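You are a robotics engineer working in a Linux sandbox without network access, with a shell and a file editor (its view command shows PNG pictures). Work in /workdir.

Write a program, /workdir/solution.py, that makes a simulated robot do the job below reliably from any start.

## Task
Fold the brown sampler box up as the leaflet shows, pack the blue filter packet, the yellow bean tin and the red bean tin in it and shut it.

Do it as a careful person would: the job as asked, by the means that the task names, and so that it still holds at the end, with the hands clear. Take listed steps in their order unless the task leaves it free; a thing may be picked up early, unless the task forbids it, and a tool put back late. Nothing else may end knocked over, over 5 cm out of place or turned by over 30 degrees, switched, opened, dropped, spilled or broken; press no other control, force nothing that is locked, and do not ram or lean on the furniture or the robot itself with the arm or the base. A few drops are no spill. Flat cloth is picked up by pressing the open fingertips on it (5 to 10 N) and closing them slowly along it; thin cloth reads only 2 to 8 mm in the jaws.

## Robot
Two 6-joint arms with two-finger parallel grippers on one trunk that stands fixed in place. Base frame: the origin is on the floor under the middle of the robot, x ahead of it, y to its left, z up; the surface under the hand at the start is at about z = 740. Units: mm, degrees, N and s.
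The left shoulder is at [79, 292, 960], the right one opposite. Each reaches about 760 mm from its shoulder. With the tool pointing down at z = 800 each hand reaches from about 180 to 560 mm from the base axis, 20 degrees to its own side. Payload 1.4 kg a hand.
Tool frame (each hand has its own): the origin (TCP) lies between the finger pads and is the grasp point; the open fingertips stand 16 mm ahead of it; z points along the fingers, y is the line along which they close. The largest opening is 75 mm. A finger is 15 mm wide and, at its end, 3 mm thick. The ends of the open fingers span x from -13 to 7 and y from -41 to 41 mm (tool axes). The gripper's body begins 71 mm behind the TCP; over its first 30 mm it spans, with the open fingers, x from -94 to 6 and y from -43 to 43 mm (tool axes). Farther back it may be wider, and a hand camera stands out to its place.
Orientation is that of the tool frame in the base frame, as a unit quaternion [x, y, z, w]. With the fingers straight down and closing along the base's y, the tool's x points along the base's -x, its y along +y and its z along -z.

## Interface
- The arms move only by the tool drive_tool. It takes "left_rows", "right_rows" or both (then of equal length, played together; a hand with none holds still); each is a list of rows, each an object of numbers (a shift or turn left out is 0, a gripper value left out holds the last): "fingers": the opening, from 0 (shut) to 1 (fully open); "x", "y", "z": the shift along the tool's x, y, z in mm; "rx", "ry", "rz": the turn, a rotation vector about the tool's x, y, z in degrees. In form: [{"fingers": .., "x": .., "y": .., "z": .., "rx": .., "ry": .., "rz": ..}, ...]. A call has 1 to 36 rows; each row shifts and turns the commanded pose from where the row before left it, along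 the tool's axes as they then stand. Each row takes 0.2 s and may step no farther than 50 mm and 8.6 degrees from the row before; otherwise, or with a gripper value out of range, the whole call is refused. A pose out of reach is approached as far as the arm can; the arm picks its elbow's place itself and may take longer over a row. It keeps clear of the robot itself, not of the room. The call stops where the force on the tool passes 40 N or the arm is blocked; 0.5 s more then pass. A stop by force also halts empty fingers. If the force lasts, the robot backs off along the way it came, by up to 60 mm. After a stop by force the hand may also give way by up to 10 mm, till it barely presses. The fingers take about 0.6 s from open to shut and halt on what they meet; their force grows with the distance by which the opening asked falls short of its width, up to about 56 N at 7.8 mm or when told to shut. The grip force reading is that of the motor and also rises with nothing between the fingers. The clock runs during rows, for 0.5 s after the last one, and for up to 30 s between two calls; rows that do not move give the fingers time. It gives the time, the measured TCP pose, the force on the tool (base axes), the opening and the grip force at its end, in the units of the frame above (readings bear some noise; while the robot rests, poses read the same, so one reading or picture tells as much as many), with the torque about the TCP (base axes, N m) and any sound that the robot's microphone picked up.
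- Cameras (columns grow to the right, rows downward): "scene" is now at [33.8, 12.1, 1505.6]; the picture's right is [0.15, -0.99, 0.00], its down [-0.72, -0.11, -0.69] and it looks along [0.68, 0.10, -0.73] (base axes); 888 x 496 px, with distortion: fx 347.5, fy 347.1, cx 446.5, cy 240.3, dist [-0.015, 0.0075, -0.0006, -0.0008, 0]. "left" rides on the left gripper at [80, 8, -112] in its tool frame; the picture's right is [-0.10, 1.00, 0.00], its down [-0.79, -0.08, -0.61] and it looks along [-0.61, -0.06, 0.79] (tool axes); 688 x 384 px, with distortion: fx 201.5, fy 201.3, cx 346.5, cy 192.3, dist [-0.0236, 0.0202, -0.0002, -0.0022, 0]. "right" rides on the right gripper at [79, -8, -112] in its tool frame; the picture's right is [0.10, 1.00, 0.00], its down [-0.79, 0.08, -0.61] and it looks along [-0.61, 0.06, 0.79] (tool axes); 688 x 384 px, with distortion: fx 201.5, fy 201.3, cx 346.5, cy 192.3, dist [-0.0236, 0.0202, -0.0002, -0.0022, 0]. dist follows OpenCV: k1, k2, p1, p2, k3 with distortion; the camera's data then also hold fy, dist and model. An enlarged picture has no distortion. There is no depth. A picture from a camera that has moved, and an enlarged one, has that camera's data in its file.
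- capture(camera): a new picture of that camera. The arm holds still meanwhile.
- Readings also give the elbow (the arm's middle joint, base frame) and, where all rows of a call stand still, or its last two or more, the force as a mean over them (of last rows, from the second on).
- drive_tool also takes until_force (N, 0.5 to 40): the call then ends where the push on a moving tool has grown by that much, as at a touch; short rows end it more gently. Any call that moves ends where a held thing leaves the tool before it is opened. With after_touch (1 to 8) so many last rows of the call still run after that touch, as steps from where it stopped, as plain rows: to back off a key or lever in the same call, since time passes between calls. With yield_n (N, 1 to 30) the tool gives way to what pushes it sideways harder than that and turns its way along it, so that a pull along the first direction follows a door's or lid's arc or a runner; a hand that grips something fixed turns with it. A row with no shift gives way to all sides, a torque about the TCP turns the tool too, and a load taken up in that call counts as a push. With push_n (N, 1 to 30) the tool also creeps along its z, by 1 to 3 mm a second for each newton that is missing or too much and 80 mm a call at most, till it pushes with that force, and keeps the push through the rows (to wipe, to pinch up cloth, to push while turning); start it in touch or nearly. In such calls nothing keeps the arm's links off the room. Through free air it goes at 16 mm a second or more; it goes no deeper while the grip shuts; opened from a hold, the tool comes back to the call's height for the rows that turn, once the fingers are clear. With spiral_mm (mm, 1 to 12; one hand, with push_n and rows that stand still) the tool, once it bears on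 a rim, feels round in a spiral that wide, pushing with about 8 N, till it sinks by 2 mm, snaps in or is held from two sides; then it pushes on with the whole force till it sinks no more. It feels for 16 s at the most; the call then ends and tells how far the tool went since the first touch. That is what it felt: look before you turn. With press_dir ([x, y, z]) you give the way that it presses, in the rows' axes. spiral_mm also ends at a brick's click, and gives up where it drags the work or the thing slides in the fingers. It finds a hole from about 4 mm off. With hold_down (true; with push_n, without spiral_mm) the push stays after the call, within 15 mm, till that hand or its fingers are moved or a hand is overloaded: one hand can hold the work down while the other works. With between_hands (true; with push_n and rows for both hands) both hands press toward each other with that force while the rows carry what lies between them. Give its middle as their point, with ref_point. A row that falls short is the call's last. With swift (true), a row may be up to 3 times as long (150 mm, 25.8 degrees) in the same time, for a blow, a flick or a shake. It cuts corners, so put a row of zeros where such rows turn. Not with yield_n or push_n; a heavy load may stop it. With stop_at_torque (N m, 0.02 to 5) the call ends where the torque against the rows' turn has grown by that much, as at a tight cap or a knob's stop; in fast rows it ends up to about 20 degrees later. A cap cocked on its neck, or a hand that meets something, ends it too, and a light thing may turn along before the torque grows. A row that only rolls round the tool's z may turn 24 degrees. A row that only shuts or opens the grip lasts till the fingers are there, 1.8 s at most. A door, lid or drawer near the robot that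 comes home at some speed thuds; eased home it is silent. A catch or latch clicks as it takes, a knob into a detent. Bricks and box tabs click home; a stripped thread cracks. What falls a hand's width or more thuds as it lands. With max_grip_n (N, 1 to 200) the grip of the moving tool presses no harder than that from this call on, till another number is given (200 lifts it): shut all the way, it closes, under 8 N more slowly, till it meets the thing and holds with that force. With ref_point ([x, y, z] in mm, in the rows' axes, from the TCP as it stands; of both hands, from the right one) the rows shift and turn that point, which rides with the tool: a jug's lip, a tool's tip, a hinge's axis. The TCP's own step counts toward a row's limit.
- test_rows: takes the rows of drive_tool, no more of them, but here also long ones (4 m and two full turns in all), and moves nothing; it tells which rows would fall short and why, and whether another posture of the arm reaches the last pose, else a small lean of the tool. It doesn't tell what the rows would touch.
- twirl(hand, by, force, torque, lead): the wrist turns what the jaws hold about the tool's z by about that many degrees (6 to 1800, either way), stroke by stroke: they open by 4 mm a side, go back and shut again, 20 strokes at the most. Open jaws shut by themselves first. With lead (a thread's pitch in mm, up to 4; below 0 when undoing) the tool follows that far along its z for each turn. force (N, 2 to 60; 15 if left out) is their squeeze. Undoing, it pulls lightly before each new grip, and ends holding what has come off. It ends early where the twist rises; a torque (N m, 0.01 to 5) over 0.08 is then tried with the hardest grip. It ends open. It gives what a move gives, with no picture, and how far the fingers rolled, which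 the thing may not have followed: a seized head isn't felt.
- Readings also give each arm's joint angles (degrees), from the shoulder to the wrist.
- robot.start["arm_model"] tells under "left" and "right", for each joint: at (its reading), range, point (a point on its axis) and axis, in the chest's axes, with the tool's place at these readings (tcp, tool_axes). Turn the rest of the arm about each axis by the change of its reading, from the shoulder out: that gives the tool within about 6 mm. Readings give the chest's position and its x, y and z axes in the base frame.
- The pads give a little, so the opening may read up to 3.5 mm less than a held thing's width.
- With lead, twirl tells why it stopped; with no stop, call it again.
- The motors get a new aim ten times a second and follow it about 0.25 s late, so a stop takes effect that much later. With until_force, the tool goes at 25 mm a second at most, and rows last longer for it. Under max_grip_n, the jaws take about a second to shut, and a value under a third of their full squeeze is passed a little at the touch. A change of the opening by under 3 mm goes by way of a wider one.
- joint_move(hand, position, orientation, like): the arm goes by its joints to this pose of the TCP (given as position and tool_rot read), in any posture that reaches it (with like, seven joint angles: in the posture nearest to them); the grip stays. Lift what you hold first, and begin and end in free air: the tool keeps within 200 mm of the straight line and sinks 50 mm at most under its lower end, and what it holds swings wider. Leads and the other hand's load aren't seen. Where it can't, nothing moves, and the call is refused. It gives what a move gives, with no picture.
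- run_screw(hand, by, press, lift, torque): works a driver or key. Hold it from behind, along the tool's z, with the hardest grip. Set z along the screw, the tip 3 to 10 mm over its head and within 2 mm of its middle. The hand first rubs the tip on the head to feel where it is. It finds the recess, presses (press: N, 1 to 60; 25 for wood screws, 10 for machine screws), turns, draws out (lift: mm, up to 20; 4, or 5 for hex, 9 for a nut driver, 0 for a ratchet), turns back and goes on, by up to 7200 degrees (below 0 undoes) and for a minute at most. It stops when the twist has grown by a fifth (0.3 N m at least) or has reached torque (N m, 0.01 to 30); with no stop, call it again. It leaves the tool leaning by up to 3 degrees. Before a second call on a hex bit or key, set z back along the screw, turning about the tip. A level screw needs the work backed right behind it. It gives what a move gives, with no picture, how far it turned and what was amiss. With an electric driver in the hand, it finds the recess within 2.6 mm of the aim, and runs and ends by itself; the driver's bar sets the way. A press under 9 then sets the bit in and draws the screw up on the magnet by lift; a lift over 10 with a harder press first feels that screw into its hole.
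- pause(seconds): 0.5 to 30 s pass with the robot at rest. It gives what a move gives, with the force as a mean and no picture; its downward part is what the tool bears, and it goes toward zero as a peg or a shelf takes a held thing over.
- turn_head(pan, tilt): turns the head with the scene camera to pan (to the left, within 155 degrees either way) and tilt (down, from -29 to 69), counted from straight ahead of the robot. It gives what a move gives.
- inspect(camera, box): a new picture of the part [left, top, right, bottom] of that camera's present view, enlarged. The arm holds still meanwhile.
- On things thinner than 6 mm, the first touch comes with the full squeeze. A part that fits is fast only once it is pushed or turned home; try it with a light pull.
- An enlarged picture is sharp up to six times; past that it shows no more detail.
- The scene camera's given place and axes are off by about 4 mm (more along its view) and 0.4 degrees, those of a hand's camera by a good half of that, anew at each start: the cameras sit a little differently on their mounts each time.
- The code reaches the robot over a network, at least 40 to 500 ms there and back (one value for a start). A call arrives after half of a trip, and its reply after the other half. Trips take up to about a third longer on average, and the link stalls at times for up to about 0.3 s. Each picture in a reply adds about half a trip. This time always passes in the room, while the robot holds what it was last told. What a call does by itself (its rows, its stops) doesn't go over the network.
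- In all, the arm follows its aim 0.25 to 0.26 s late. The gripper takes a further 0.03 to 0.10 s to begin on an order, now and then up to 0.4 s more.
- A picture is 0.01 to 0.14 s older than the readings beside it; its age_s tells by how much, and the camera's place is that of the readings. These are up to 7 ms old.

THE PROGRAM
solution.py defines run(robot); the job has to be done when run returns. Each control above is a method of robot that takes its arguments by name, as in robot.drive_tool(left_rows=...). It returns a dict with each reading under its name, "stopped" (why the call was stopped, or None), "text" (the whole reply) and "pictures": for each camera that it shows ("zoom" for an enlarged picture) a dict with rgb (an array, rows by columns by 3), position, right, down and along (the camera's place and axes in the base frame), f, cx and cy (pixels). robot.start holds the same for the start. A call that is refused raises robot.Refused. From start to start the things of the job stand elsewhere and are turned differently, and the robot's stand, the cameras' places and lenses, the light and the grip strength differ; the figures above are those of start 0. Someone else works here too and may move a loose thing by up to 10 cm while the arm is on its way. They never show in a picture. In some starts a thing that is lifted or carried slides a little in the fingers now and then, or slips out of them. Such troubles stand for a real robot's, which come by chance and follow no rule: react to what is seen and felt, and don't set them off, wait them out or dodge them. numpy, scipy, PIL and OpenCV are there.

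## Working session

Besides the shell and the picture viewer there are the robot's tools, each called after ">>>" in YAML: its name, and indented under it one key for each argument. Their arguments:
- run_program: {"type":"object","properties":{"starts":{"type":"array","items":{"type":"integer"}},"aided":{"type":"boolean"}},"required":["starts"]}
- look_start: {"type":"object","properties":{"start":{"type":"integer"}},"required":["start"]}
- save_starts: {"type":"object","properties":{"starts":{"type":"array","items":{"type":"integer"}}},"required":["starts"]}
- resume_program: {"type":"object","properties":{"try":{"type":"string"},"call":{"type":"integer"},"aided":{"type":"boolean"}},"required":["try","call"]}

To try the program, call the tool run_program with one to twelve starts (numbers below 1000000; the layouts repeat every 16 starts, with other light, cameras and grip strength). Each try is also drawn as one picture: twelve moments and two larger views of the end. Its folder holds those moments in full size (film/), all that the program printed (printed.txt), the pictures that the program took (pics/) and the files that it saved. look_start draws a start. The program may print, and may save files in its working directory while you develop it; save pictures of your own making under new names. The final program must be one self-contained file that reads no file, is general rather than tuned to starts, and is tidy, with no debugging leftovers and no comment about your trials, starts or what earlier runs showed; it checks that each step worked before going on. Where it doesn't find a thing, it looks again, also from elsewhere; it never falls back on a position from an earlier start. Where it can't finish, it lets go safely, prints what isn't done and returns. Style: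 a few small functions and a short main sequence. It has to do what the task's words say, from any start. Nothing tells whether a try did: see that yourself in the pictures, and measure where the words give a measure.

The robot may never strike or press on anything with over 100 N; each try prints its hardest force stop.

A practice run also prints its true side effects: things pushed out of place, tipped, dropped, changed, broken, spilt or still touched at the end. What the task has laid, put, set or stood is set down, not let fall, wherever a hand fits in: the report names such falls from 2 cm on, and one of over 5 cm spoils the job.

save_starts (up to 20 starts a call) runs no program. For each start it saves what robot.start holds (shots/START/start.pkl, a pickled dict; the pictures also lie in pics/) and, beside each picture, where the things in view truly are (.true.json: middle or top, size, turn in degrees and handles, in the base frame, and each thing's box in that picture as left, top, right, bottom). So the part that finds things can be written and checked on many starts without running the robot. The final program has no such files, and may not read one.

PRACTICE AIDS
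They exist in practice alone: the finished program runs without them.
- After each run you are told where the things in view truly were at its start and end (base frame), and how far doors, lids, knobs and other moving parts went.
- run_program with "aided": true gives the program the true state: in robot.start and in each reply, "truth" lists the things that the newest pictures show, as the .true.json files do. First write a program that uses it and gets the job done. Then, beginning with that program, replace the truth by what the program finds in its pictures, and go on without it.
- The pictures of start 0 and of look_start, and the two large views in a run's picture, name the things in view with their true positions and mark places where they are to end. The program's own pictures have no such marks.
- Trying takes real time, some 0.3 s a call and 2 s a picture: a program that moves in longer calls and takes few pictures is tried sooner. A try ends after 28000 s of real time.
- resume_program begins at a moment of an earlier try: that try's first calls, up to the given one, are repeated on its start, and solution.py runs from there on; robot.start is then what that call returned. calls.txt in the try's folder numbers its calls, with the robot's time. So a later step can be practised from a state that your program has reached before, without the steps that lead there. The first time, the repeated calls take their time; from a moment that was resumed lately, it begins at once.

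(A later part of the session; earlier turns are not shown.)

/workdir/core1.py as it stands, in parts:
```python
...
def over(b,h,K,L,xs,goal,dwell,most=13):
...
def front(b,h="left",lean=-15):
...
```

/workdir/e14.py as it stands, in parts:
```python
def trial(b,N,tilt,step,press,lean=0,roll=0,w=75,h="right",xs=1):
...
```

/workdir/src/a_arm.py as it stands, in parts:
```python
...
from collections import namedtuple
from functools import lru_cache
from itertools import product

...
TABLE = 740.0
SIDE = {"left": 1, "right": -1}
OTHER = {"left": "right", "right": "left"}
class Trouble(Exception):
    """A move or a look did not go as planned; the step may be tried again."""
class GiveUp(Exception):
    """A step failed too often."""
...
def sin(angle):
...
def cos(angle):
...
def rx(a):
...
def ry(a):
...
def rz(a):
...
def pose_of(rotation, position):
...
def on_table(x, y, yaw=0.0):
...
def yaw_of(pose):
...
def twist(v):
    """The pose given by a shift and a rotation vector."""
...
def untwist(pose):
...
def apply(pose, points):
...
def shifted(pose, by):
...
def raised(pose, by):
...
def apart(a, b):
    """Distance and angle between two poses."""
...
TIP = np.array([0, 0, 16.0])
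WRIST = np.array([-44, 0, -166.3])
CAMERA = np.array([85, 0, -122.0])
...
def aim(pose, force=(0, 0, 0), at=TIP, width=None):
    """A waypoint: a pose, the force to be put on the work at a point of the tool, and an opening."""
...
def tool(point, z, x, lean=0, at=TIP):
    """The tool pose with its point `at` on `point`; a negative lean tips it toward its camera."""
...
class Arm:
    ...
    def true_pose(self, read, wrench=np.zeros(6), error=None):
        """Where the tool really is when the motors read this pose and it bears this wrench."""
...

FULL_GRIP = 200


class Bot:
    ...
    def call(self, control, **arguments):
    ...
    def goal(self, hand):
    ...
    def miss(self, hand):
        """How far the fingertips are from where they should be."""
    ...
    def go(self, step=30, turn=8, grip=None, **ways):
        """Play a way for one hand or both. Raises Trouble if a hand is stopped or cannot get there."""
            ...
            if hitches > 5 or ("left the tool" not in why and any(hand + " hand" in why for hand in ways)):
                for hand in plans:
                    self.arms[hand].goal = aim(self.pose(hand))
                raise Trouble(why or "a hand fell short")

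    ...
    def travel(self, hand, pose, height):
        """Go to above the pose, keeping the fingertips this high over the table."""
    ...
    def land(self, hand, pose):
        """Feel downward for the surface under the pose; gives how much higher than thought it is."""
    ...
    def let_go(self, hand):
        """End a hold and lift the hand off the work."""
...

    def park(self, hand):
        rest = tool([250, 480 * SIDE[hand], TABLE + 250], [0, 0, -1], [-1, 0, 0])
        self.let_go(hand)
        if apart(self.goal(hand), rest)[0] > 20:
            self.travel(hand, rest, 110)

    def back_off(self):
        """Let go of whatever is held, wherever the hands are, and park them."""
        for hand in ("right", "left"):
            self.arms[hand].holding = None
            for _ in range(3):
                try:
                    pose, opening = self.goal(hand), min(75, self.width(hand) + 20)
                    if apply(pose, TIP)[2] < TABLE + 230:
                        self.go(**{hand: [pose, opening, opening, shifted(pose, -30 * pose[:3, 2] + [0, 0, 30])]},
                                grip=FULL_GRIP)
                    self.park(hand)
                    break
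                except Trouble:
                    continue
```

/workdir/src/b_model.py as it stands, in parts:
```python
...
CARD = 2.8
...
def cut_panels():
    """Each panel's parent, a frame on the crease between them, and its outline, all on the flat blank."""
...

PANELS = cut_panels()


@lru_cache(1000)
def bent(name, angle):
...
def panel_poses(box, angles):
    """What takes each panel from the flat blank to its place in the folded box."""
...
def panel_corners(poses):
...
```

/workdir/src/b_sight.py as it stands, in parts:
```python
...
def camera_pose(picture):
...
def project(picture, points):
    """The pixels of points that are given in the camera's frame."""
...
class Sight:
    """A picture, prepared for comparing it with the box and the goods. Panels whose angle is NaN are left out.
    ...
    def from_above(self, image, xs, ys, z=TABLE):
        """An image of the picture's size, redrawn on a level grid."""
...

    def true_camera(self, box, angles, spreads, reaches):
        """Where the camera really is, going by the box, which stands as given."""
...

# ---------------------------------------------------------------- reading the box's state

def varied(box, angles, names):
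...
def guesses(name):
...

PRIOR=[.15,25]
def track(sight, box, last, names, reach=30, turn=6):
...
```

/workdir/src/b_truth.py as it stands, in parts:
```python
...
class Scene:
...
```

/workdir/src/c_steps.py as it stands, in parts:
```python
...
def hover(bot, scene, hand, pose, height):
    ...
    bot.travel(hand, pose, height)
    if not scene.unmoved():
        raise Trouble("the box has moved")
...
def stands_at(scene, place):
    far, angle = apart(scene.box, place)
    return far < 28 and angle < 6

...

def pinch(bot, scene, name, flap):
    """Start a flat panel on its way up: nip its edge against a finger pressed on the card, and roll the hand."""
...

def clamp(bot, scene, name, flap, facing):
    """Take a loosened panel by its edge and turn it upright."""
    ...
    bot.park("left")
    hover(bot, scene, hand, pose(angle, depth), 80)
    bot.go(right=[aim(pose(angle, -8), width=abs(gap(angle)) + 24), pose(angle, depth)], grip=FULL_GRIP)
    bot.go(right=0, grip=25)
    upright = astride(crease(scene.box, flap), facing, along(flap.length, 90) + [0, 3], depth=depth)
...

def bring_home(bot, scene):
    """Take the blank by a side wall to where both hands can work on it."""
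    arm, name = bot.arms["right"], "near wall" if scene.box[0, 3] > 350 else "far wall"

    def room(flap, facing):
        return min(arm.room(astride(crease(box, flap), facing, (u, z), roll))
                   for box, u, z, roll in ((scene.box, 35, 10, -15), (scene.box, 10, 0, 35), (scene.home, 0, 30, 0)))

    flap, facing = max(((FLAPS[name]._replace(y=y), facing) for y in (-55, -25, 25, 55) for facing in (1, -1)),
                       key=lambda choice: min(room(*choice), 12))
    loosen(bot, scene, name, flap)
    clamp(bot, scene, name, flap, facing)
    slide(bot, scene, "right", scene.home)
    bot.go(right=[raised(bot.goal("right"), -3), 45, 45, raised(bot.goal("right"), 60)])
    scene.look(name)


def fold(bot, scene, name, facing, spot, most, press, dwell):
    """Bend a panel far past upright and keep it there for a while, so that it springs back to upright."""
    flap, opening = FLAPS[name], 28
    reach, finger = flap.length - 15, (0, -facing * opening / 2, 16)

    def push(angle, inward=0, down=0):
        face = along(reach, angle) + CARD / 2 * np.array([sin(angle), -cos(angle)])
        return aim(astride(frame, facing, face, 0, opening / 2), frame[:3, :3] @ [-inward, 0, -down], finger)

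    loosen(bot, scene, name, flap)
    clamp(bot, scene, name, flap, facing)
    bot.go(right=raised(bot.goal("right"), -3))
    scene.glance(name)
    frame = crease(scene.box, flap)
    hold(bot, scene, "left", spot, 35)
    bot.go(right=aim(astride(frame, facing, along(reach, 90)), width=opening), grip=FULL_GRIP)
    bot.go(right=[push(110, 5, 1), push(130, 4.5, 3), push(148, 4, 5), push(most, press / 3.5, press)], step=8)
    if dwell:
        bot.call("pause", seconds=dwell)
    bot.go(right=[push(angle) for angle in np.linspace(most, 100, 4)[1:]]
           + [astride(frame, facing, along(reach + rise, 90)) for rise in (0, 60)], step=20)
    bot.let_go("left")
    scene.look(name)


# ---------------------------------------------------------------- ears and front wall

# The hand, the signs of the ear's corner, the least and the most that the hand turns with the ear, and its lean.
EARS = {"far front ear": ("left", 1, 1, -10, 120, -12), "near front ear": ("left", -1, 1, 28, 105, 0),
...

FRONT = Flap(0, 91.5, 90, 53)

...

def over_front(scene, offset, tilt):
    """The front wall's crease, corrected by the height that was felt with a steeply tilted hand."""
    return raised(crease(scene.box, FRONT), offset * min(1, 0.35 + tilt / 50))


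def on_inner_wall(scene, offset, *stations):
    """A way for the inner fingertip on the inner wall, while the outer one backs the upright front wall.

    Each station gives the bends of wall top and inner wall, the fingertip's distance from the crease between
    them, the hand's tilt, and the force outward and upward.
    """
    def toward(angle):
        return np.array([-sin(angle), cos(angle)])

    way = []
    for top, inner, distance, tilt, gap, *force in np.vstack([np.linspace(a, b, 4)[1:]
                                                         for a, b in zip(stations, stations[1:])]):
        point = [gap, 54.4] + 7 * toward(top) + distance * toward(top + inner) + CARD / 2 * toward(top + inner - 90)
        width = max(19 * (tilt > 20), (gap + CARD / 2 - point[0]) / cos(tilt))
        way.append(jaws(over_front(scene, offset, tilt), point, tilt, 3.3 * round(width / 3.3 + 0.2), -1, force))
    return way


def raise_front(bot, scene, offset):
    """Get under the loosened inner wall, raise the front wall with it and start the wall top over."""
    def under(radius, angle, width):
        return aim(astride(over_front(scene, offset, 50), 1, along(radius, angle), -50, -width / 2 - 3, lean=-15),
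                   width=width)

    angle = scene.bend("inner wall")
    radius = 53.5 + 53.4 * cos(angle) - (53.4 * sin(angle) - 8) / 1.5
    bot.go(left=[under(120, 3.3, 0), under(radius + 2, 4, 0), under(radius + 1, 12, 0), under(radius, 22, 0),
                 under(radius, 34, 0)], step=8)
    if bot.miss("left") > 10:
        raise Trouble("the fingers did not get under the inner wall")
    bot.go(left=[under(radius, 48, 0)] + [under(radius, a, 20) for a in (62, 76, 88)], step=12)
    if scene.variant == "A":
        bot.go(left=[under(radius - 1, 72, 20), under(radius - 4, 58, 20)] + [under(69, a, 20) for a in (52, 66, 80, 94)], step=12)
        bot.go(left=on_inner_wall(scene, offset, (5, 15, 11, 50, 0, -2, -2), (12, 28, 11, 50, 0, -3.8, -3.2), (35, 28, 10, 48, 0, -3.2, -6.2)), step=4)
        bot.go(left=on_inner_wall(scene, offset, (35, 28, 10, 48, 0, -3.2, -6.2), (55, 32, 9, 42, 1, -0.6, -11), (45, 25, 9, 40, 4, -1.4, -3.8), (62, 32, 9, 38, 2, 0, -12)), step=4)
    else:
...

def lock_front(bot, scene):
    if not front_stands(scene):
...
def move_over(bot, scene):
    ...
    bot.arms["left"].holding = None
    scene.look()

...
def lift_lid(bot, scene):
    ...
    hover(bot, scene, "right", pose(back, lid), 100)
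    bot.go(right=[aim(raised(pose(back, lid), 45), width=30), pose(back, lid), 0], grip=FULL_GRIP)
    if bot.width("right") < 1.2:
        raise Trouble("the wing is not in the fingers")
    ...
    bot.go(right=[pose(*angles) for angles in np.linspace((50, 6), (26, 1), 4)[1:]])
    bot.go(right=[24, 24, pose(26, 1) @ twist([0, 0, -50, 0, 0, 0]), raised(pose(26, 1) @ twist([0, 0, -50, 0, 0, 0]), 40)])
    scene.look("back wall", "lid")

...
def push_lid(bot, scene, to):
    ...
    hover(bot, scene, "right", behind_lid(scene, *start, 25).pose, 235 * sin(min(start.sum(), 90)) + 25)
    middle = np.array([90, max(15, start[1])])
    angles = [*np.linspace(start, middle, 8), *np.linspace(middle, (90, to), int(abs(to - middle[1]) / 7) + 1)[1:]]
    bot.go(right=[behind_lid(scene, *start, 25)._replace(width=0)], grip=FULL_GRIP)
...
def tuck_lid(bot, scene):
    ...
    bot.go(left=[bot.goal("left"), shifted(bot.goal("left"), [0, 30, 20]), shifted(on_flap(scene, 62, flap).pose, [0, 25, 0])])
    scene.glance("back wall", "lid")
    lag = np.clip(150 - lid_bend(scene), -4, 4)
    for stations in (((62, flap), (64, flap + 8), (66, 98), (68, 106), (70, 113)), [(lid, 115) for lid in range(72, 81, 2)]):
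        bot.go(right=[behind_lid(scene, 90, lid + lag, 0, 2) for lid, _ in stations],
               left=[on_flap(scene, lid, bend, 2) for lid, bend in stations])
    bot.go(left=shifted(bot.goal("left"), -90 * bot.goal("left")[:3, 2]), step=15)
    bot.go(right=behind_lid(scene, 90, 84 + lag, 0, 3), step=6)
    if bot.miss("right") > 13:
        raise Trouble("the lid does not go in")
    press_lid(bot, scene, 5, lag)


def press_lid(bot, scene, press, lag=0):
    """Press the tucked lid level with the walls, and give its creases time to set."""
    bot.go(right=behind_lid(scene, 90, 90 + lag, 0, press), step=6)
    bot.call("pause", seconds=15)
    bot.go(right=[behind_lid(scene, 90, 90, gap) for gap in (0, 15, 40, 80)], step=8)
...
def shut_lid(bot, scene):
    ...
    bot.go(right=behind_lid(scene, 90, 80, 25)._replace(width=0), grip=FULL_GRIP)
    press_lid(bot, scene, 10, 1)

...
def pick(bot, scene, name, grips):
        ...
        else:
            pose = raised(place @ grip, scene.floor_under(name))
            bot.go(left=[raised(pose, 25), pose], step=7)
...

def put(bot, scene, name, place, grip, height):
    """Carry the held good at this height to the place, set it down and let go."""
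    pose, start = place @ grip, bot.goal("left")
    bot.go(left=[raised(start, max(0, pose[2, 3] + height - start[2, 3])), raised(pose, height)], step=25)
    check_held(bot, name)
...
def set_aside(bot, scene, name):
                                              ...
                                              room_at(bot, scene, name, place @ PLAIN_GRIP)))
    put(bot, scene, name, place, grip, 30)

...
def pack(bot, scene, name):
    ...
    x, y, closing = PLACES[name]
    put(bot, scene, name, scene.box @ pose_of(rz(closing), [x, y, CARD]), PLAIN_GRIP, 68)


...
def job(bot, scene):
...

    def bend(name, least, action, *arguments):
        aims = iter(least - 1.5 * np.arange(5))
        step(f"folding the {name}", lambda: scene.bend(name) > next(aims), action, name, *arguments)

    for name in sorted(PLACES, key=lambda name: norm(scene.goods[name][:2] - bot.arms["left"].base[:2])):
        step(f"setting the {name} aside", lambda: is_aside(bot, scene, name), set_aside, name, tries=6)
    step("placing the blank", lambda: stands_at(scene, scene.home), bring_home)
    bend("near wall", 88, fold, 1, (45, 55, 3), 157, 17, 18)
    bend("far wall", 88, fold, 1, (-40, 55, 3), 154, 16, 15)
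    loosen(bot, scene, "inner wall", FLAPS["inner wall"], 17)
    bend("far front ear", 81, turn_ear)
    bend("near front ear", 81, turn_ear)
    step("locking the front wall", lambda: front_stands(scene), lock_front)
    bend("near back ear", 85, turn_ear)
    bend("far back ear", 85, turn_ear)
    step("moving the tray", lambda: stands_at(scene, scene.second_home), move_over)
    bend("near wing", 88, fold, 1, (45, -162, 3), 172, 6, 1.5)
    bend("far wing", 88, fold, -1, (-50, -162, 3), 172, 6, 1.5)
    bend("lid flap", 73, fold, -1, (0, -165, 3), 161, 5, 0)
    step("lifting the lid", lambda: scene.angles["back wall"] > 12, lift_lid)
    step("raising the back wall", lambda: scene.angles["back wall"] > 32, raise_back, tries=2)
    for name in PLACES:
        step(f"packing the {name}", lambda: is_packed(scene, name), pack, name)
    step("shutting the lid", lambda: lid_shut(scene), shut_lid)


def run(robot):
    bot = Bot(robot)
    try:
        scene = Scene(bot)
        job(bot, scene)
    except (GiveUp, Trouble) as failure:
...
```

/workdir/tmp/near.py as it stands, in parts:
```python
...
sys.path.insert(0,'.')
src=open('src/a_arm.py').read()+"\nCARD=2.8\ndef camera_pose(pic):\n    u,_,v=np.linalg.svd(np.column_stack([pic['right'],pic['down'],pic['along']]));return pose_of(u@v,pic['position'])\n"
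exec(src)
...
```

```bash
cd /workdir/src; python3 - <<'E'
import re
s=open("b_sight.py").read()
a=s.index("    def true_camera(");b=s.index("\n# ---------------------------------------------------------------- reading the box's state")
s=s[:a].rstrip("\n")+"\n\n"+s[b:]
a=s.index("PRIOR=[.15,25]")
s=s[:a]+'''def unknown(names):
    """The angles that are not known once the named panels have been worked on."""
    return {key: np.nan for name in names for key in guesses(name)[0]}


def track(sight, box, last, names, reach, turn):
    """How well the box shows, its pose and its angles, given its likely state and the panels to read, parents first."""
    angles, loose = last | unknown(names), list(unknown(names))
    match, box = sight.find_box(box, angles, reach, np.arange(-turn, turn + 1, 1.5))
    box, _ = sight.snap(varied(box, angles, []), [10, 10, 3], (6, 4, 2.5))
    for name in names:
        def score(trial):
            return sight.score(box, trial, mask) - 0.15 * min(25, abs(trial[name] - last[name]))

        mask, choices = sight.unexplained(box, angles), guesses(name)
        angles = max((angles | guess for guess in choices), key=score)
        if len(choices[0]) > 1:
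            angles = climb(score, angles, choices[0], (5, 5, 2.5, 2.5, 1))
    box, angles = sight.snap(varied(box, angles, loose), [3, 3, 1] + [3] * len(loose), (2.5, 1.5))
    return min(match, sight.support), box, angles

'''
open("b_sight.py","w").write(s)

s=open("b_model.py").read()
s=s.replace("PANELS = cut_panels()\n","PANELS = cut_panels()\nFLAT = dict.fromkeys(PANELS, 0.0)\nGOODS = (\"blue filter packet\", \"yellow bean tin\", \"red bean tin\")\n")
open("b_model.py","w").write(s)

s=open("a_arm.py").read()
s=s.replace("from itertools import product","from itertools import cycle, islice, product")
s=s.replace('''FULL_GRIP = 200
''','''FULL_GRIP = 200
REST = {hand: tool([250, 480 * side, TABLE + 250], [0, 0, -1], [-1, 0, 0]) for hand, side in SIDE.items()}
''')
s=s.replace('''                for hand in plans:
                    self.arms[hand].goal = aim(self.pose(hand))
''','''                for hand in ways:
                    self.arms[hand].goal = aim(self.pose(hand))
''')
a=s.index("    def park(self, hand):")
s=s[:a]+'''    def park(self, hand):
        self.let_go(hand)
        if apart(self.goal(hand), REST[hand])[0] > 20:
            self.travel(hand, REST[hand], 110)

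    def withdraw(self, hand):
        """Free a hand from wherever it was stopped, while the other one keeps the box still."""
        pose, width, other = self.goal(hand), self.width(hand), self.arms[OTHER[hand]]
        if self.arms[hand].holding or apply(pose, TIP)[2] > TABLE + 230:
            return
        if other.holding:
            self.go(**{OTHER[hand]: other.goal})
        opening = 0 if width < 1.2 else 75 if width < 44 else width + 11
        self.go(**{hand: [pose, opening, opening, shifted(pose, -30 * pose[:3, 2] + [0, 0, 40])]}, grip=FULL_GRIP)

    def back_off(self):
        """Let go of whatever is held and park the hands, the one that steadies the box last."""
        for hand in sorted(("right", "left"), key=lambda hand: bool(self.arms[hand].holding)):
            for _ in range(3):
                try:
                    self.withdraw(hand)
                    self.park(hand)
                    break
                except Trouble:
                    self.arms[hand].holding = None

'''
open("a_arm.py","w").write(s)
E
cat > b_scene.py <<'E'
# ---------------------------------------------------------------- calibrating the arms on the blank

ERROR_SPREAD = np.array([1, 1.5, 1.5, 3, 2, 2, 20, 20, 15, 2.3, 2.3, 2.3, 0.25, 0.25, 0.25])


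def hand_camera(arm, picture, error=None):
    """Where a hand's camera really was."""
    error = arm.error if error is None else error
    return arm.true_pose(camera_pose(picture) @ inv(arm.mount), error=error) @ twist(error[9:]) @ arm.mount


def viewpoints(arm, middle, far):
    """Varied poses in free air over the table, short of `far`."""
    chance = np.random.default_rng(1)
    for _ in range(5000):
        point = middle + [-50, 10 + 60 * arm.side, 120] + chance.uniform(-1, 1, 3) * [80, 100, 50]
        heading = np.degrees(np.arctan2(*(point - arm.base)[1::-1]))
        pitch, swing, roll = chance.uniform([-40, -45, -100], [10, 45, 100])
        pose = pose_of(rz(heading) @ ry(pitch) @ rx(swing) @ ry(180) @ rz(roll), point)
        if arm.room(pose) > 10 and apply(pose, [WRIST, CAMERA])[:, 0].max() < far and apart(pose, arm.sent)[1] < 110:
            yield pose


def calibrate(arm, pictures, box):
    """Fit the arm's errors to its camera's pictures of the flat blank; gives the card's tone there, or None."""
    def misses(error):
        return np.r_[np.ravel([untwist(arm.mount @ inv(camera) @ hand_camera(arm, picture, error) @ inv(arm.mount))
                               * [1, 1, 1, 5, 5, 5] / 0.8 for picture, camera in views]), error / ERROR_SPREAD]

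    for reach in (60, 21, 6):
        tone = np.median([Sight(picture, hand_camera(arm, picture), 0).tone_of_blank(box) for picture in pictures])
        views = []
        for picture in pictures:
            sight = Sight(picture, hand_camera(arm, picture), tone)
            _, found = sight.find_box(box, FLAT, reach, np.arange(-4, 5) * reach / 24)
            found, _ = sight.snap(lambda values: (found @ twist(values), FLAT), [30, 30, 30, 5, 5, 5],
                                  np.geomspace(reach / 4 + 3, 2, 5))
            if sight.support > 0.5:
                views.append((picture, box @ inv(sight.from_base @ found)))
        arm.error = least_squares(misses, arm.error, loss="soft_l1", f_scale=2, max_nfev=12).x
    shifts = norm(misses(arm.error)[:-15].reshape(-1, 6)[:, :3], axis=1)
    return tone if (shifts < 5).sum() >= 6 else None


# ---------------------------------------------------------------- what is known of the scene

HEAD_TURNS = ((0, 62), (20, 56), (-20, 56), (0, 69), (40, 62))


class Scene:
    """Where the box and the goods are and how far the box is folded, going by the cameras."""

    def __init__(self, bot):
        self.bot, self.head, self.wide = bot, None, None
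        self.lens, self.card_tones = np.eye(4), {"scene": 0}  # the head camera's error; each camera's tone of card
        self.box, self.angles, self.goods = None, dict(FLAT), {}
        self.touched = []  # the panels that may have moved since the last look
        bot.go(**REST, step=40)
        self.search("the blank", self.find_blank)
        self.near, self.far, left = self.free_table(self.wide_view())
        self.home = on_table(max(self.near + 112, min(385, self.far - 160)), -95)
        self.second_home = on_table(max(self.near + 120, self.home[0, 3]), 35)
        self.row = min(275, left - 45)
        for hand in SIDE:
            self.learn_arm(hand)
        self.find_goods()

    def bend(self, name):
        return self.angles[name] + (self.angles["wall top"] if name == "inner wall" else 0)

    def in_box(self, point):
        return abs(apply(inv(self.box), [*point[:2], TABLE])[:2]).max() < 68

    def turn_head(self, turn):
        if turn != self.head:
            self.bot.call("turn_head", pan=float(turn[0]), tilt=float(turn[1]))
            self.head, self.wide = turn, None

    def head_sight(self, picture):
        return Sight(picture, camera_pose(picture) @ self.lens, self.card_tones["scene"])

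    def wide_view(self):
        self.wide = self.bot.call("capture", camera="scene")["pictures"]["scene"]
        return self.head_sight(self.wide)

    def close_view(self):
        """The part of the head camera's view that holds the box, enlarged."""
        wide = self.wide or self.wide_view().picture
        middle = apply(inv(camera_pose(wide)) @ self.box, [0, -70, 20])
        size = np.array([760, 425]) / norm(middle) * wide["f"]
        corner = np.clip(project(wide, middle) - size / 2, 0, wide["rgb"].shape[1::-1] - size)
        reply = self.bot.call("inspect", camera="scene", box=np.r_[corner, corner + size].astype(int).tolist())
        return self.head_sight(reply["pictures"]["zoom"])

    def search(self, what, find):
        """Turn the head from one view to the next till `find` succeeds in it."""
        for turn in HEAD_TURNS:
            self.turn_head(turn)
            if find(self.wide_view()):
                return self.turn_head(HEAD_TURNS[0])
        raise GiveUp(f"finding {what}")

    def find_blank(self, sight):
        """Find the flat blank, and learn from it the card's tone and the head camera's true height and tilt."""
        tones = sight.from_above(sight.tone, np.arange(330, 520, 5), np.arange(-600, 280, 5))
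        self.card_tones["scene"] += np.percentile(tones, 80) - 0.5
        sight = self.head_sight(sight.picture)
        match, self.box = sight.find_box(on_table(430, -130), FLAT, 330, range(0, 360, 4))
        if match < 0.6:
            return False
        self.card_tones["scene"] += sight.tone_of_blank(self.box)
        sight = self.close_view()
        _, found = sight.find_box(self.box, FLAT, 15, range(-4, 5))
        found, _ = sight.snap(lambda values: (found @ twist(values), FLAT), [20, 20, 8, 0.3, 0.3, 3], (8, 5, 3, 2))
        if sight.support < 0.4:
            return False
        self.box = on_table(*found[:2, 3], yaw_of(found))
        self.lens = self.lens @ sight.from_base @ self.box @ inv(sight.from_base @ found)
        return True

    @staticmethod
    def free_table(sight):
        """The table's near edge, the foot of the leaflet and the table's left edge."""
        xs, ys = np.arange(160, 800, 3), np.arange(-600, 640, 3)
        light, tone = sight.from_above(sight.light, xs, ys), sight.from_above(sight.tone, xs, ys)
        rows = np.percentile(light[:, ys < 280], 30, axis=1)
        near = xs[(xs < 370) & (rows < np.median(rows[(xs > 370) & (xs < 480)]) - 0.2)].max(initial=xs[0])
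        pale = cv2.erode(((tone < -0.2) & (light > np.median(light))).astype("u1"), np.ones((3, 3)))
        far = xs[(xs > 430) & (pale[:, (ys > -500) & (ys < 50)].sum(1) > 20)].min(initial=xs[-1])
        columns = np.median(tone[(xs > near + 20) & (xs < near + 250)], axis=0)
        return near, far, ys[(ys > 250) & (columns < np.median(columns[(ys > 150) & (ys < 280)]) - 0.2)].min(initial=ys[-1])

    def learn_arm(self, hand):
        arm, pictures = self.bot.arms[hand], []
        poses = viewpoints(arm, (self.box[:3, 3] + self.home[:3, 3]) / 2, self.far - 110)
        for _ in range(3):
            for pose in islice(poses, 12):
                self.bot.go(**{hand: aim(pose, width=0)}, step=40)
                pictures.append(self.bot.call("capture", camera=hand)["pictures"][hand])
            self.card_tones[hand] = calibrate(arm, pictures, self.box)
            self.bot.go(**{hand: REST[hand]}, step=40)
            if self.card_tones[hand] is not None and self.locate() < 5:
                return
            pictures = []
        raise GiveUp(f"calibrating the {hand} arm")

    def expect(self, angles):
        """Note that these panels are being worked on, and the angles that they should come to."""
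        self.angles, self.touched = self.angles | angles, list(angles)

    def locate(self):
        """Follow the box while the hands are at it; gives how far it has moved, as far as that shows."""
        last = self.box
        quality, box, _ = track(self.close_view(), last, self.angles | unknown(self.touched), [], 120, 6)
        if quality > 0.35:
            self.box = box
        return apart(last, self.box)[0]

    def read_box(self, reach=30, turn=6):
        """Read the box's pose and the angles of the touched panels; tells whether the box showed."""
        quality, box, angles = track(self.close_view(), self.box, self.angles, self.touched, reach, turn)
        if quality > 0.33:
            self.box, self.angles, self.touched = box, angles, []
        return quality > 0.33

    def find_box(self, sight):
        turns = range(-60, 61, 4)
        self.box = sight.find_box(self.box, self.angles | unknown(self.touched), 240, turns)[1]
        return self.read_box()

    def look(self):
        """Take the free hands out of the way, and see what has become of the box."""
        for hand in ("right", "left"):
            if not self.bot.arms[hand].holding:
                self.bot.park(hand)
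        if not self.read_box():
            self.bot.back_off()
            self.search("the box", self.find_box)

    def look_again(self):
        self.search("the box", self.find_box)
        self.find_goods()

    def find_good(self, sight, name, place, reach):
        if "tin" in name:
            match, place = sight.find_tin(name, place, reach)
        else:
            panels = panel_corners(panel_poses(self.box, self.angles))
            match, place = sight.find_packet(panels[panels[..., 2].max(1) > TABLE + 20], place, reach)
        if match > 0.15:
            self.goods[name] = np.r_[place[:2, 3], yaw_of(place)]
        return match > 0.15

    def find_goods(self):
        def find(sight):
            missing[:] = [name for name in missing if not self.find_good(sight, name, on_table(480, 200), 330)]
            return not missing

        missing = list(GOODS)
        self.search("the goods", find)

    def look_at_good(self, name):
        """See where a good is with the left hand's camera, which is over it."""
        picture = self.bot.call("capture", camera="left")["pictures"]["left"]
        sight = Sight(picture, hand_camera(self.bot.arms["left"], picture), self.card_tones["left"])
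        place = raised(on_table(*self.goods[name][:2]), CARD * self.in_box(self.goods[name]))
        if not self.find_good(sight, name, place, 90):
            raise Trouble(f"the {name} is not under the hand")

E
python3 - <<'E'
s=open("/workdir/src/c_steps.py").read()
def rep(a,b,n=1):
    global s
    assert s.count(a)==n,(a,s.count(a));s=s.replace(a,b)
def cut(a,b,new):
    global s
    i=s.index(a);j=s.index(b,i);s=s[:i]+new+s[j:]
rep("    if not scene.unmoved():","    if scene.locate() > 12:")
rep("    return far < 28 and angle < 6","    return far < 20 and angle < 6")
cut("def pinch(","def clamp(",'''def pinch(bot, scene, name, flap, tilt):
    """Start a flat panel on its way up: nip its edge against a finger pressed on the card, and roll the hand."""
    hand, press, angle = "left" if name == "inner wall" else "right", (0, 0, -20), scene.bend(name)
    edge, most = along(flap.length, angle), 30 if angle < 3 else 35

    def start(facing):
        return astride(crease(scene.box, flap), facing, (edge[0] + 7, 0), -2.2 + tilt * (angle < 3), 37.5)

    bot.park(OTHER[hand])
    facing = best_facing(bot.arms[hand], lambda f: [astride(crease(scene.box, flap), f, (u, 0), roll)
                                                    for u, roll in ((25, 0), (10, 35))])
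    hover(bot, scene, hand, start(facing), 70)
    scene.expect({name: scene.angles[name] + 8})
    pose, frame = start(facing), crease(scene.box, flap)
    bot.go(**{hand: [aim(raised(pose, edge[1] + 25), width=75), raised(pose, 7)]}, grip=FULL_GRIP)
    bot.go(**{hand: aim(raised(pose, bot.land(hand, pose)), press)})
    bot.go(**{hand: flap.length - 8}, grip=12)
    finger = np.array([0, -facing * (bot.width(hand) / 2 + 2), 16])
    pivot = apply(inv(frame) @ bot.pose(hand), finger)[[0, 2]]
    inside, rise, way = edge[0] - bot.width(hand) - 2, max(0, edge[1] - 2.5), []
    for roll in np.linspace(0, most, int(np.ceil(most / 8)) + 1)[1:]:
        pad = np.array([inside - rise * sin(roll), CARD / 2 + rise * cos(roll)])
        ahead = pad @ [cos(roll), sin(roll)]
        gap = np.sqrt(max(0, ahead ** 2 - pad @ pad + flap.length ** 2)) - ahead
        way.append(aim(astride(frame, facing, pivot, roll, -gap / 2 - 1), press, finger))
    bot.go(**{hand: way}, grip=12, turn=8.4)
    away = [aim(astride(frame, facing, pivot, most, -gap / 2), (0, 0, -6), finger, bot.width(hand) + 5),
            aim(astride(frame, facing, pivot + [-4, 8], most, -39), width=75),
            astride(frame, facing, pivot + [-4, 14], 15, -39), astride(frame, facing, pivot + [0, 70], 0, -25)]
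    bot.go(**{hand: away}, grip=FULL_GRIP)
    scene.look()
    scene.angles[name] = min(scene.angles[name], most + 1)  # far panels look much the same from 25 to 45 degrees


def loosen(bot, scene, name, flap, angle=23):
    tilts = cycle((0, 0, 0, -1, 1, -2, 0, 2))
    repeat(bot, scene, f"lifting the {name}", lambda: scene.bend(name) > angle,
           lambda: pinch(bot, scene, name, flap, next(tilts)), 16)


''')
rep('''    hover(bot, scene, hand, pose(angle, depth), 80)
''','''    hover(bot, scene, hand, pose(angle, depth), 80)
    scene.expect({name: max(angle, 45)})
''')
cut("def bring_home(","# ---------------------------------------------------------------- ears and front wall",'''def bring_home(bot, scene):
    """Take the blank by a side wall to where both hands can work on it; the wall nudges it as it springs back."""
    arm, name = bot.arms["right"], "near wall" if scene.box[0, 3] > 350 else "far wall"
    place = shifted(scene.home, [18 * np.sign(FLAPS[name].x), 0, 0])

    def room(flap, facing):
        return min(arm.room(astride(crease(box, flap), facing, (u, z), roll))
                   for box, u, z, roll in ((scene.box, 35, 10, -15), (scene.box, 10, 0, 35), (place, 0, 30, 0)))

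    flap, facing = max(((FLAPS[name]._replace(y=y), facing) for y in (-55, -25, 25, 55) for facing in (1, -1)),
                       key=lambda choice: min(room(*choice), 12))
    loosen(bot, scene, name, flap)
    clamp(bot, scene, name, flap, facing)
    slide(bot, scene, "right", place)
    bot.go(right=[raised(bot.goal("right"), -3), 45, 45, raised(bot.goal("right"), 60)])
    scene.box = scene.home
    scene.look()


def overbend(bot, scene, flap, facing, spot, most, press, dwell):
    """Bend the clamped panel far past upright and keep it there for a while, so that it springs back to upright."""
    frame, opening = crease(scene.box, flap), 28
    reach, finger = flap.length - 15, (0, -facing * opening / 2, 16)

    def push(angle, inward=0, down=0):
        face = along(reach, angle) + CARD / 2 * np.array([sin(angle), -cos(angle)])
        return aim(astride(frame, facing, face, 0, opening / 2), frame[:3, :3] @ [-inward, 0, -down], finger)

    hold(bot, scene, "left", spot, 35)
    bot.go(right=aim(astride(frame, facing, along(reach, 90)), width=opening), grip=FULL_GRIP)
    bot.go(right=[push(110, 5, 1), push(130, 4.5, 3), push(148, 4, 5), push(most, press / 3.5, press)], step=8)
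    if dwell:
        bot.call("pause", seconds=dwell)
    bot.go(right=[push(angle) for angle in np.linspace(most, 100, 4)[1:]]
           + [astride(frame, facing, along(reach + rise, 90)) for rise in (0, 60)], step=20)
    bot.let_go("left")
    scene.look()


def fold_wall(bot, scene, name, spot, most, press):
    """Fold a side wall up; its ears splay as they meet the card below."""
    loosen(bot, scene, name, FLAPS[name])
    clamp(bot, scene, name, FLAPS[name], 1)
    slide(bot, scene, "right", shifted(scene.home, [-8 * (name == "near wall"), 0, 0]))
    bot.go(right=raised(bot.goal("right"), -3))
    scene.expect({name: 90, name.replace("wall", "front ear"): -20, name.replace("wall", "back ear"): -20})
    overbend(bot, scene, FLAPS[name], 1, spot, most, press, press)


def fold_flap(bot, scene, name, facing, spot, most, dwell):
    """Fold a wing or the flap of the lid up; a second fold is milder, since it adds to the first."""
    most -= 10 * (scene.bend(name) > 75)
    loosen(bot, scene, name, FLAPS[name])
    clamp(bot, scene, name, FLAPS[name], facing)
    bot.go(right=raised(bot.goal("right"), -3))
    scene.locate()
    scene.expect({name: most - 80})
    overbend(bot, scene, FLAPS[name], facing, spot, most, 6, dwell)


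''')
cut("# The hand, the signs of the ear's corner","FRONT = Flap(",'''# The hand, the signs of the ear's corner, whether its camera is toward the ear's tip, the least and the most
# that it turns with the ear, and its lean.
Ear = namedtuple("Ear", "hand sx sy facing least most lean")
EARS = {"far front ear": Ear("left", 1, 1, 1, -10, 120, -12), "near front ear": Ear("left", -1, 1, -1, 28, 105, 0),
        "near back ear": Ear("right", -1, -1, -1, 10, 105, -15), "far back ear": Ear("right", 1, -1, 1, -10, 120, 0)}


def at_ear(scene, ear, angle, width=None, z=25, force=0, radius=50):
    """A waypoint with the fingers astride an ear that is bent inward by the angle."""
    def way(angle):
        return np.array([-ear.sx * sin(angle), ear.sy * cos(angle), 0])

    pose = tool([ear.sx * 86.5, ear.sy * 88.2, z] + radius * way(angle), DOWN,
                ear.facing * way(np.clip(angle - 5, ear.least, ear.most)), ear.lean)
    return aim(scene.box @ pose, scene.box[:3, :3] @ way(angle + 90) * force, width=width)


def turn_ear(bot, scene, name):
    """Swing an ear far inward between the open fingers. Drawing a front ear down rights its side wall."""
    ear, start = EARS[name], scene.bend(name)
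    hand, wall, splayed = ear.hand, "far wall" if ear.sx > 0 else "near wall", start < ear.least - 50
    at = partial(at_ear, scene, ear._replace(facing=1, least=-10, most=20, lean=0) if splayed else ear)
    if hand == "left":
        hold(bot, scene, "right", (0, -50, 3), 38)
    else:
        hold_front(bot, scene)
    hover(bot, scene, hand, at(start).pose, 95)
    scene.expect({wall: scene.angles[wall], name: 10 if splayed else 88})
    bot.go(**{hand: [at(start, 38, 75), at(start)]}, step=20, grip=FULL_GRIP)
    if splayed:
        bot.go(**{hand: [at(-10), at(15), at(40, 24), at(60), at(35, 38), at(20), at(20, None, 95)]}, step=20)
        return scene.look()
    swing = [at(angle, width, force=1.5)
             for angle, width in ((15, None), (35, None), (55, 20), (75, 12), (95, 12), (115, None)) if angle > start]
    swing += ([at(132, 17, 28, 2, 55), at(147, None, 32, 2.3, 62)] if ear.sx > 0 else
              [at(132, 16, 25, 2.5, 51), at(152, None, 25, 3, 52)])
    bot.go(**{hand: swing}, step=12)
    bot.call("pause", seconds=12)
    bot.go(**{hand: [at(130, None, 28, 0, 54), at(110, None, 32, 0, 48), at(93, None, 36, 0, 45)]}, step=20)
    if "front" in name:
        bot.go(**{hand: 0}, grip=8)
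        bot.go(**{hand: at(93, None, 18, 0, 45)}, step=6)
    bot.go(**{hand: [20, 20, at(93, None, 95)]}, grip=FULL_GRIP)
    scene.look()


''')
cut("def over_front(","def lock_front(",'''def over_front(scene, offset, tilt):
    """The front wall's crease, corrected for a hand with this tilt by the height at which it felt the table."""
    return raised(crease(scene.box, FRONT), 0.35 * offset - 2.6 * min(1, tilt / 35))


def under_front(frame, radius, angle, width):
    """A waypoint with the back of the upper fingertip against the outer face of the rising front."""
    return aim(astride(frame, 1, along(radius, angle), -50, -width / 2 - 3, lean=-15), width=width)


def on_inner_wall(scene, offset, *stations):
    """A way for the inner fingertip on the inner wall, while the outer one backs the upright front wall.

    Each station gives the bends of wall top and inner wall, the fingertip's distance from the crease between
    them, the hand's tilt, the outer finger's gap, and the force outward and upward.
    """
    def toward(angle):
        return np.array([-sin(angle), cos(angle)])

    way = []
    for top, inner, distance, tilt, gap, *force in np.vstack([np.linspace(a, b, 4)[1:]
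                                                              for a, b in zip(stations, stations[1:])]):
        point = [gap, 54.4] + 7 * toward(top) + distance * toward(top + inner) + CARD / 2 * toward(top + inner - 90)
        width = max(19, (gap + CARD / 2 - point[0]) / cos(tilt))
        way.append(jaws(over_front(scene, offset, tilt), point, tilt, 3.4 * round(width / 3.4), -1, force))
    return way


def raise_front(bot, scene, offset):
    """Get under the loosened inner wall and raise the front wall with it."""
    under, angle = partial(under_front, raised(crease(scene.box, FRONT), offset)), scene.bend("inner wall")
    radius = 53.5 + 53.4 * cos(angle) - (53.4 * sin(angle) - 8) / 1.5
    bot.go(left=[under(120, 3.3, 0), under(radius + 2, 4, 0), under(radius + 1, 12, 0), under(radius, 22, 0),
                 under(radius, 34, 0)], step=8)
    if bot.miss("left") > 10:
        raise Trouble("the fingers did not get under the inner wall")
    bot.go(left=[under(radius, 48, 0), *(under(radius, a, 20.4) for a in (62, 76, 88)),
                 under(radius - 1, 72, 20.4), under(radius - 4, 58, 20.4)], step=12)


def start_top(bot, scene, offset):
    """Push the front wall upright by the root of the inner wall, and start the wall top over."""
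    bot.go(left=[under_front(over_front(scene, offset, 50), 67.5, angle, 20.4) for angle in (52, 66, 80, 94)], step=12)
    bot.go(left=on_inner_wall(scene, offset, (8, 20, 6, 48, 0.5, -2.2, -2), (30, 26, 6, 48, 0.5, -8, -7.5),
                              (55, 28, 6, 48, 1, -5, -12)), step=4)


def raise_front_again(bot, scene, offset):
    """Push a front wall that has sprung back upright again, by its outer face."""
    frame, start = over_front(scene, offset, 40), min(scene.angles["front wall"], 60) - 14
    way = [jaws(frame, along(52, angle), 40, 26, 1, (-2 * (angle > start), 0)) for angle in np.linspace(start, 86, 5)]
    bot.go(left=[raised(way[0].pose, 20)] + way, step=8)
    bot.go(left=jaws(frame, (3, 55), 40, 26, 1, (-2, 0)), step=4)


def close_front(bot, scene, offset):
    """Roll the wall top and the inner wall over the ears, and squeeze till the tabs click into their slots."""
    def astride_wall(z, width, gap=0, push=0):
        return jaws(over_front(scene, offset, 0), (1.4 + gap, z), 0, max(width or 0, 9.8), 1, (0, -push))._replace(width=width)

    bot.go(left=on_inner_wall(scene, offset, (55, 28, 6, 48, 1, -5, -12), (90, 32, 6, 48, 1, 0, -12)), step=4)
    bot.go(left=on_inner_wall(scene, offset, (90, 32, 6, 48, 1, 0, -12), (92, 35, 18, 26, 2, 0, -6),
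                              (92, 40, 30, 12, 2, 0, -3), (92, 46, 43, 0, 2, 0, -1.3)), step=5)
    bot.go(left=[astride_wall(z, width, 1.1) for z, width in ((19, 35), (17, 31), (15, 27), (15, 23))]
           + [astride_wall(z, width, 0.6) for z, width in ((16, 19), (17, 15), (17, 11))])
    if bot.miss("left") > 14:
        raise Trouble("the inner wall does not go down")
    bot.go(left=[astride_wall(17, 0), 0, 0])
    for z, push, grip in ((14, 6, 6), (11, 16, 12)):
        if bot.clicks < 2:
            bot.go(left=astride_wall(z, None, 0, push), grip=grip)
    bot.go(left=[28, 28, astride_wall(22, None), 45, jaws(crease(scene.box, FRONT), (22, 95), 0, 45, 1)],
           step=15, grip=FULL_GRIP)


def roll_front(bot, scene):
    """Fold the front wall up and roll it over, starting from whatever state it is in."""
    def beyond():
        return jaws(crease(scene.box, FRONT), (124, 0), 50, 6, 1).pose

    hold(bot, scene, "right", (0, -50, 3), 38)
    hover(bot, scene, "left", beyond(), 100)
    scene.expect({"front wall": scene.angles["front wall"]})
    bot.go(left=[aim(raised(beyond(), 40), width=0), raised(beyond(), 5)], grip=FULL_GRIP)
    offset, bot.clicks = bot.land("left", beyond()), 0
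    if scene.angles["front wall"] < 20:
        raise_front(bot, scene, offset)
    (start_top if scene.bend("inner wall") < 65 else raise_front_again)(bot, scene, offset)
    close_front(bot, scene, offset)
    scene.expect({"front wall": 90})
    scene.look()


def press_front(bot, scene):
    """Press on the top of a front wall that stands but has not clicked."""
    scene.expect({"front wall": 90})
    press_on(bot, scene, "left", astride(crease(scene.box, FRONT), 1, (-6, 56), lean=-15), 22)
    bot.let_go("left")
    scene.look()


''')
rep('''    bot.go(right=[aim(raised(pose(back, lid), 45), width=30), pose(back, lid), 0], grip=FULL_GRIP)
''','''    scene.expect({"lid": 0})
    bot.go(right=[aim(raised(pose(back, lid), 45), width=30), pose(back, lid), 0], grip=FULL_GRIP)
''')
rep('''    bot.go(right=[24, 24, pose(26, 1) @ twist([0, 0, -50, 0, 0, 0]), raised(pose(26, 1) @ twist([0, 0, -50, 0, 0, 0]), 40)])
''','''    clear = pose(26, 1) @ twist([0, 0, -50, 0, 0, 0])
    bot.go(right=[24, 24, clear, raised(clear, 40)])
''')
rep('scene.look("back wall", "lid")','scene.look()',3)
rep('''    middle = np.array([90, max(15, start[1])])
''','''    scene.expect({"lid": start[1]})
    middle = np.array([90, max(15, start[1])])
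''')
rep('''    scene.glance("back wall", "lid")
    lag = np.clip(150 - lid_bend(scene), -4, 4)
''','')
rep("lid + lag, 0, 2","lid + 3, 0, 2");rep("84 + lag, 0, 3","87, 0, 3");rep("press_lid(bot, scene, 5, lag)","press_lid(bot, scene, 93, 5)")
rep("def press_lid(bot, scene, press, lag=0):","def press_lid(bot, scene, angle, press):")
rep("    bot.go(right=behind_lid(scene, 90, 90 + lag, 0, press), step=6)\n","    scene.expect({\"lid\": 90})\n    bot.go(right=behind_lid(scene, 90, angle, 0, press), step=6)\n")
rep("press_lid(bot, scene, 10, 1)","press_lid(bot, scene, 91, 10)")
rep("pose = raised(place @ grip, scene.floor_under(name))","pose = raised(place @ grip, CARD * scene.in_box(place[:, 3]))")
rep('''def put(bot, scene, name, place, grip, height):
    """Carry the held good at this height to the place, set it down and let go."""
    pose, start = place @ grip, bot.goal("left")
''','''def put(bot, scene, name, place, grip):
    """Carry the held good to the place, no higher than needed, set it down and let go."""
    pose, start = place @ grip, bot.goal("left")
    height = 68 if scene.in_box(pose[:, 3]) or scene.in_box(start[:, 3]) else 30
''')
rep("put(bot, scene, name, place, grip, 30)","put(bot, scene, name, place, grip)")
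rep('''    put(bot, scene, name, scene.box @ pose_of(rz(closing), [x, y, CARD]), PLAIN_GRIP, 68)
''','''    if not scene.in_box(scene.goods[name]):
        bot.go(left=scene.box @ pose_of(rz(closing), [x, 180, 30]) @ PLAIN_GRIP, step=25)
    put(bot, scene, name, scene.box @ pose_of(rz(closing), [x, y, CARD]), PLAIN_GRIP)
''')
cut("    def bend(name, least","def run(robot)",'''    def bend(name, least, action, *arguments):
        aims = iter(least - 1.5 * np.arange(7))
        step(f"folding the {name}", lambda: scene.bend(name) > next(aims), action, name, *arguments, tries=6)

    for name in sorted(GOODS, key=lambda name: norm(scene.goods[name][:2] - bot.arms["left"].base[:2])):
        step(f"setting the {name} aside", lambda: is_aside(bot, scene, name), set_aside, name, tries=6)
    step("placing the blank", lambda: stands_at(scene, scene.home), bring_home)
    bend("near wall", 87, fold_wall, (45, 55, 3), 157, 17)
    bend("far wall", 87, fold_wall, (-40, 55, 3), 154, 16)
    loosen(bot, scene, "inner wall", FLAPS["inner wall"], 19)
    bend("far front ear", 82, turn_ear)
    bend("near front ear", 82, turn_ear)
    step("locking the front wall", lambda: front_stands(scene), lock_front)
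    bend("near back ear", 85, turn_ear)
    bend("far back ear", 85, turn_ear)
    step("moving the tray", lambda: stands_at(scene, scene.second_home), move_over)
    bend("near wing", 87, fold_flap, 1, (45, -162, 3), 172, 1.5)
    bend("far wing", 87, fold_flap, -1, (-50, -162, 3), 170, 1.5)
    bend("lid flap", 73, fold_flap, -1, (0, -165, 3), 161, 0)
    step("lifting the lid", lambda: lid_bend(scene) > 10, lift_lid)
    step("raising the back wall", lambda: lid_bend(scene) > 32, raise_back, tries=3)
    for name in GOODS:
        step(f"packing the {name}", lambda: is_packed(scene, name), pack, name, tries=6)
    bot.park("left")
    scene.find_goods()
    for name in GOODS:
        step(f"packing the {name}", lambda: scene.in_box(scene.goods[name]), pack, name)
    step("shutting the lid", lambda: lid_shut(scene), shut_lid)


''')
open("/workdir/src/c_steps.py","w").write(s)
s=open("/workdir/src/a_arm.py").read();rep("from functools import lru_cache","from functools import lru_cache, partial");open("/workdir/src/a_arm.py","w").write(s)
E
```

```text
(no output)
```

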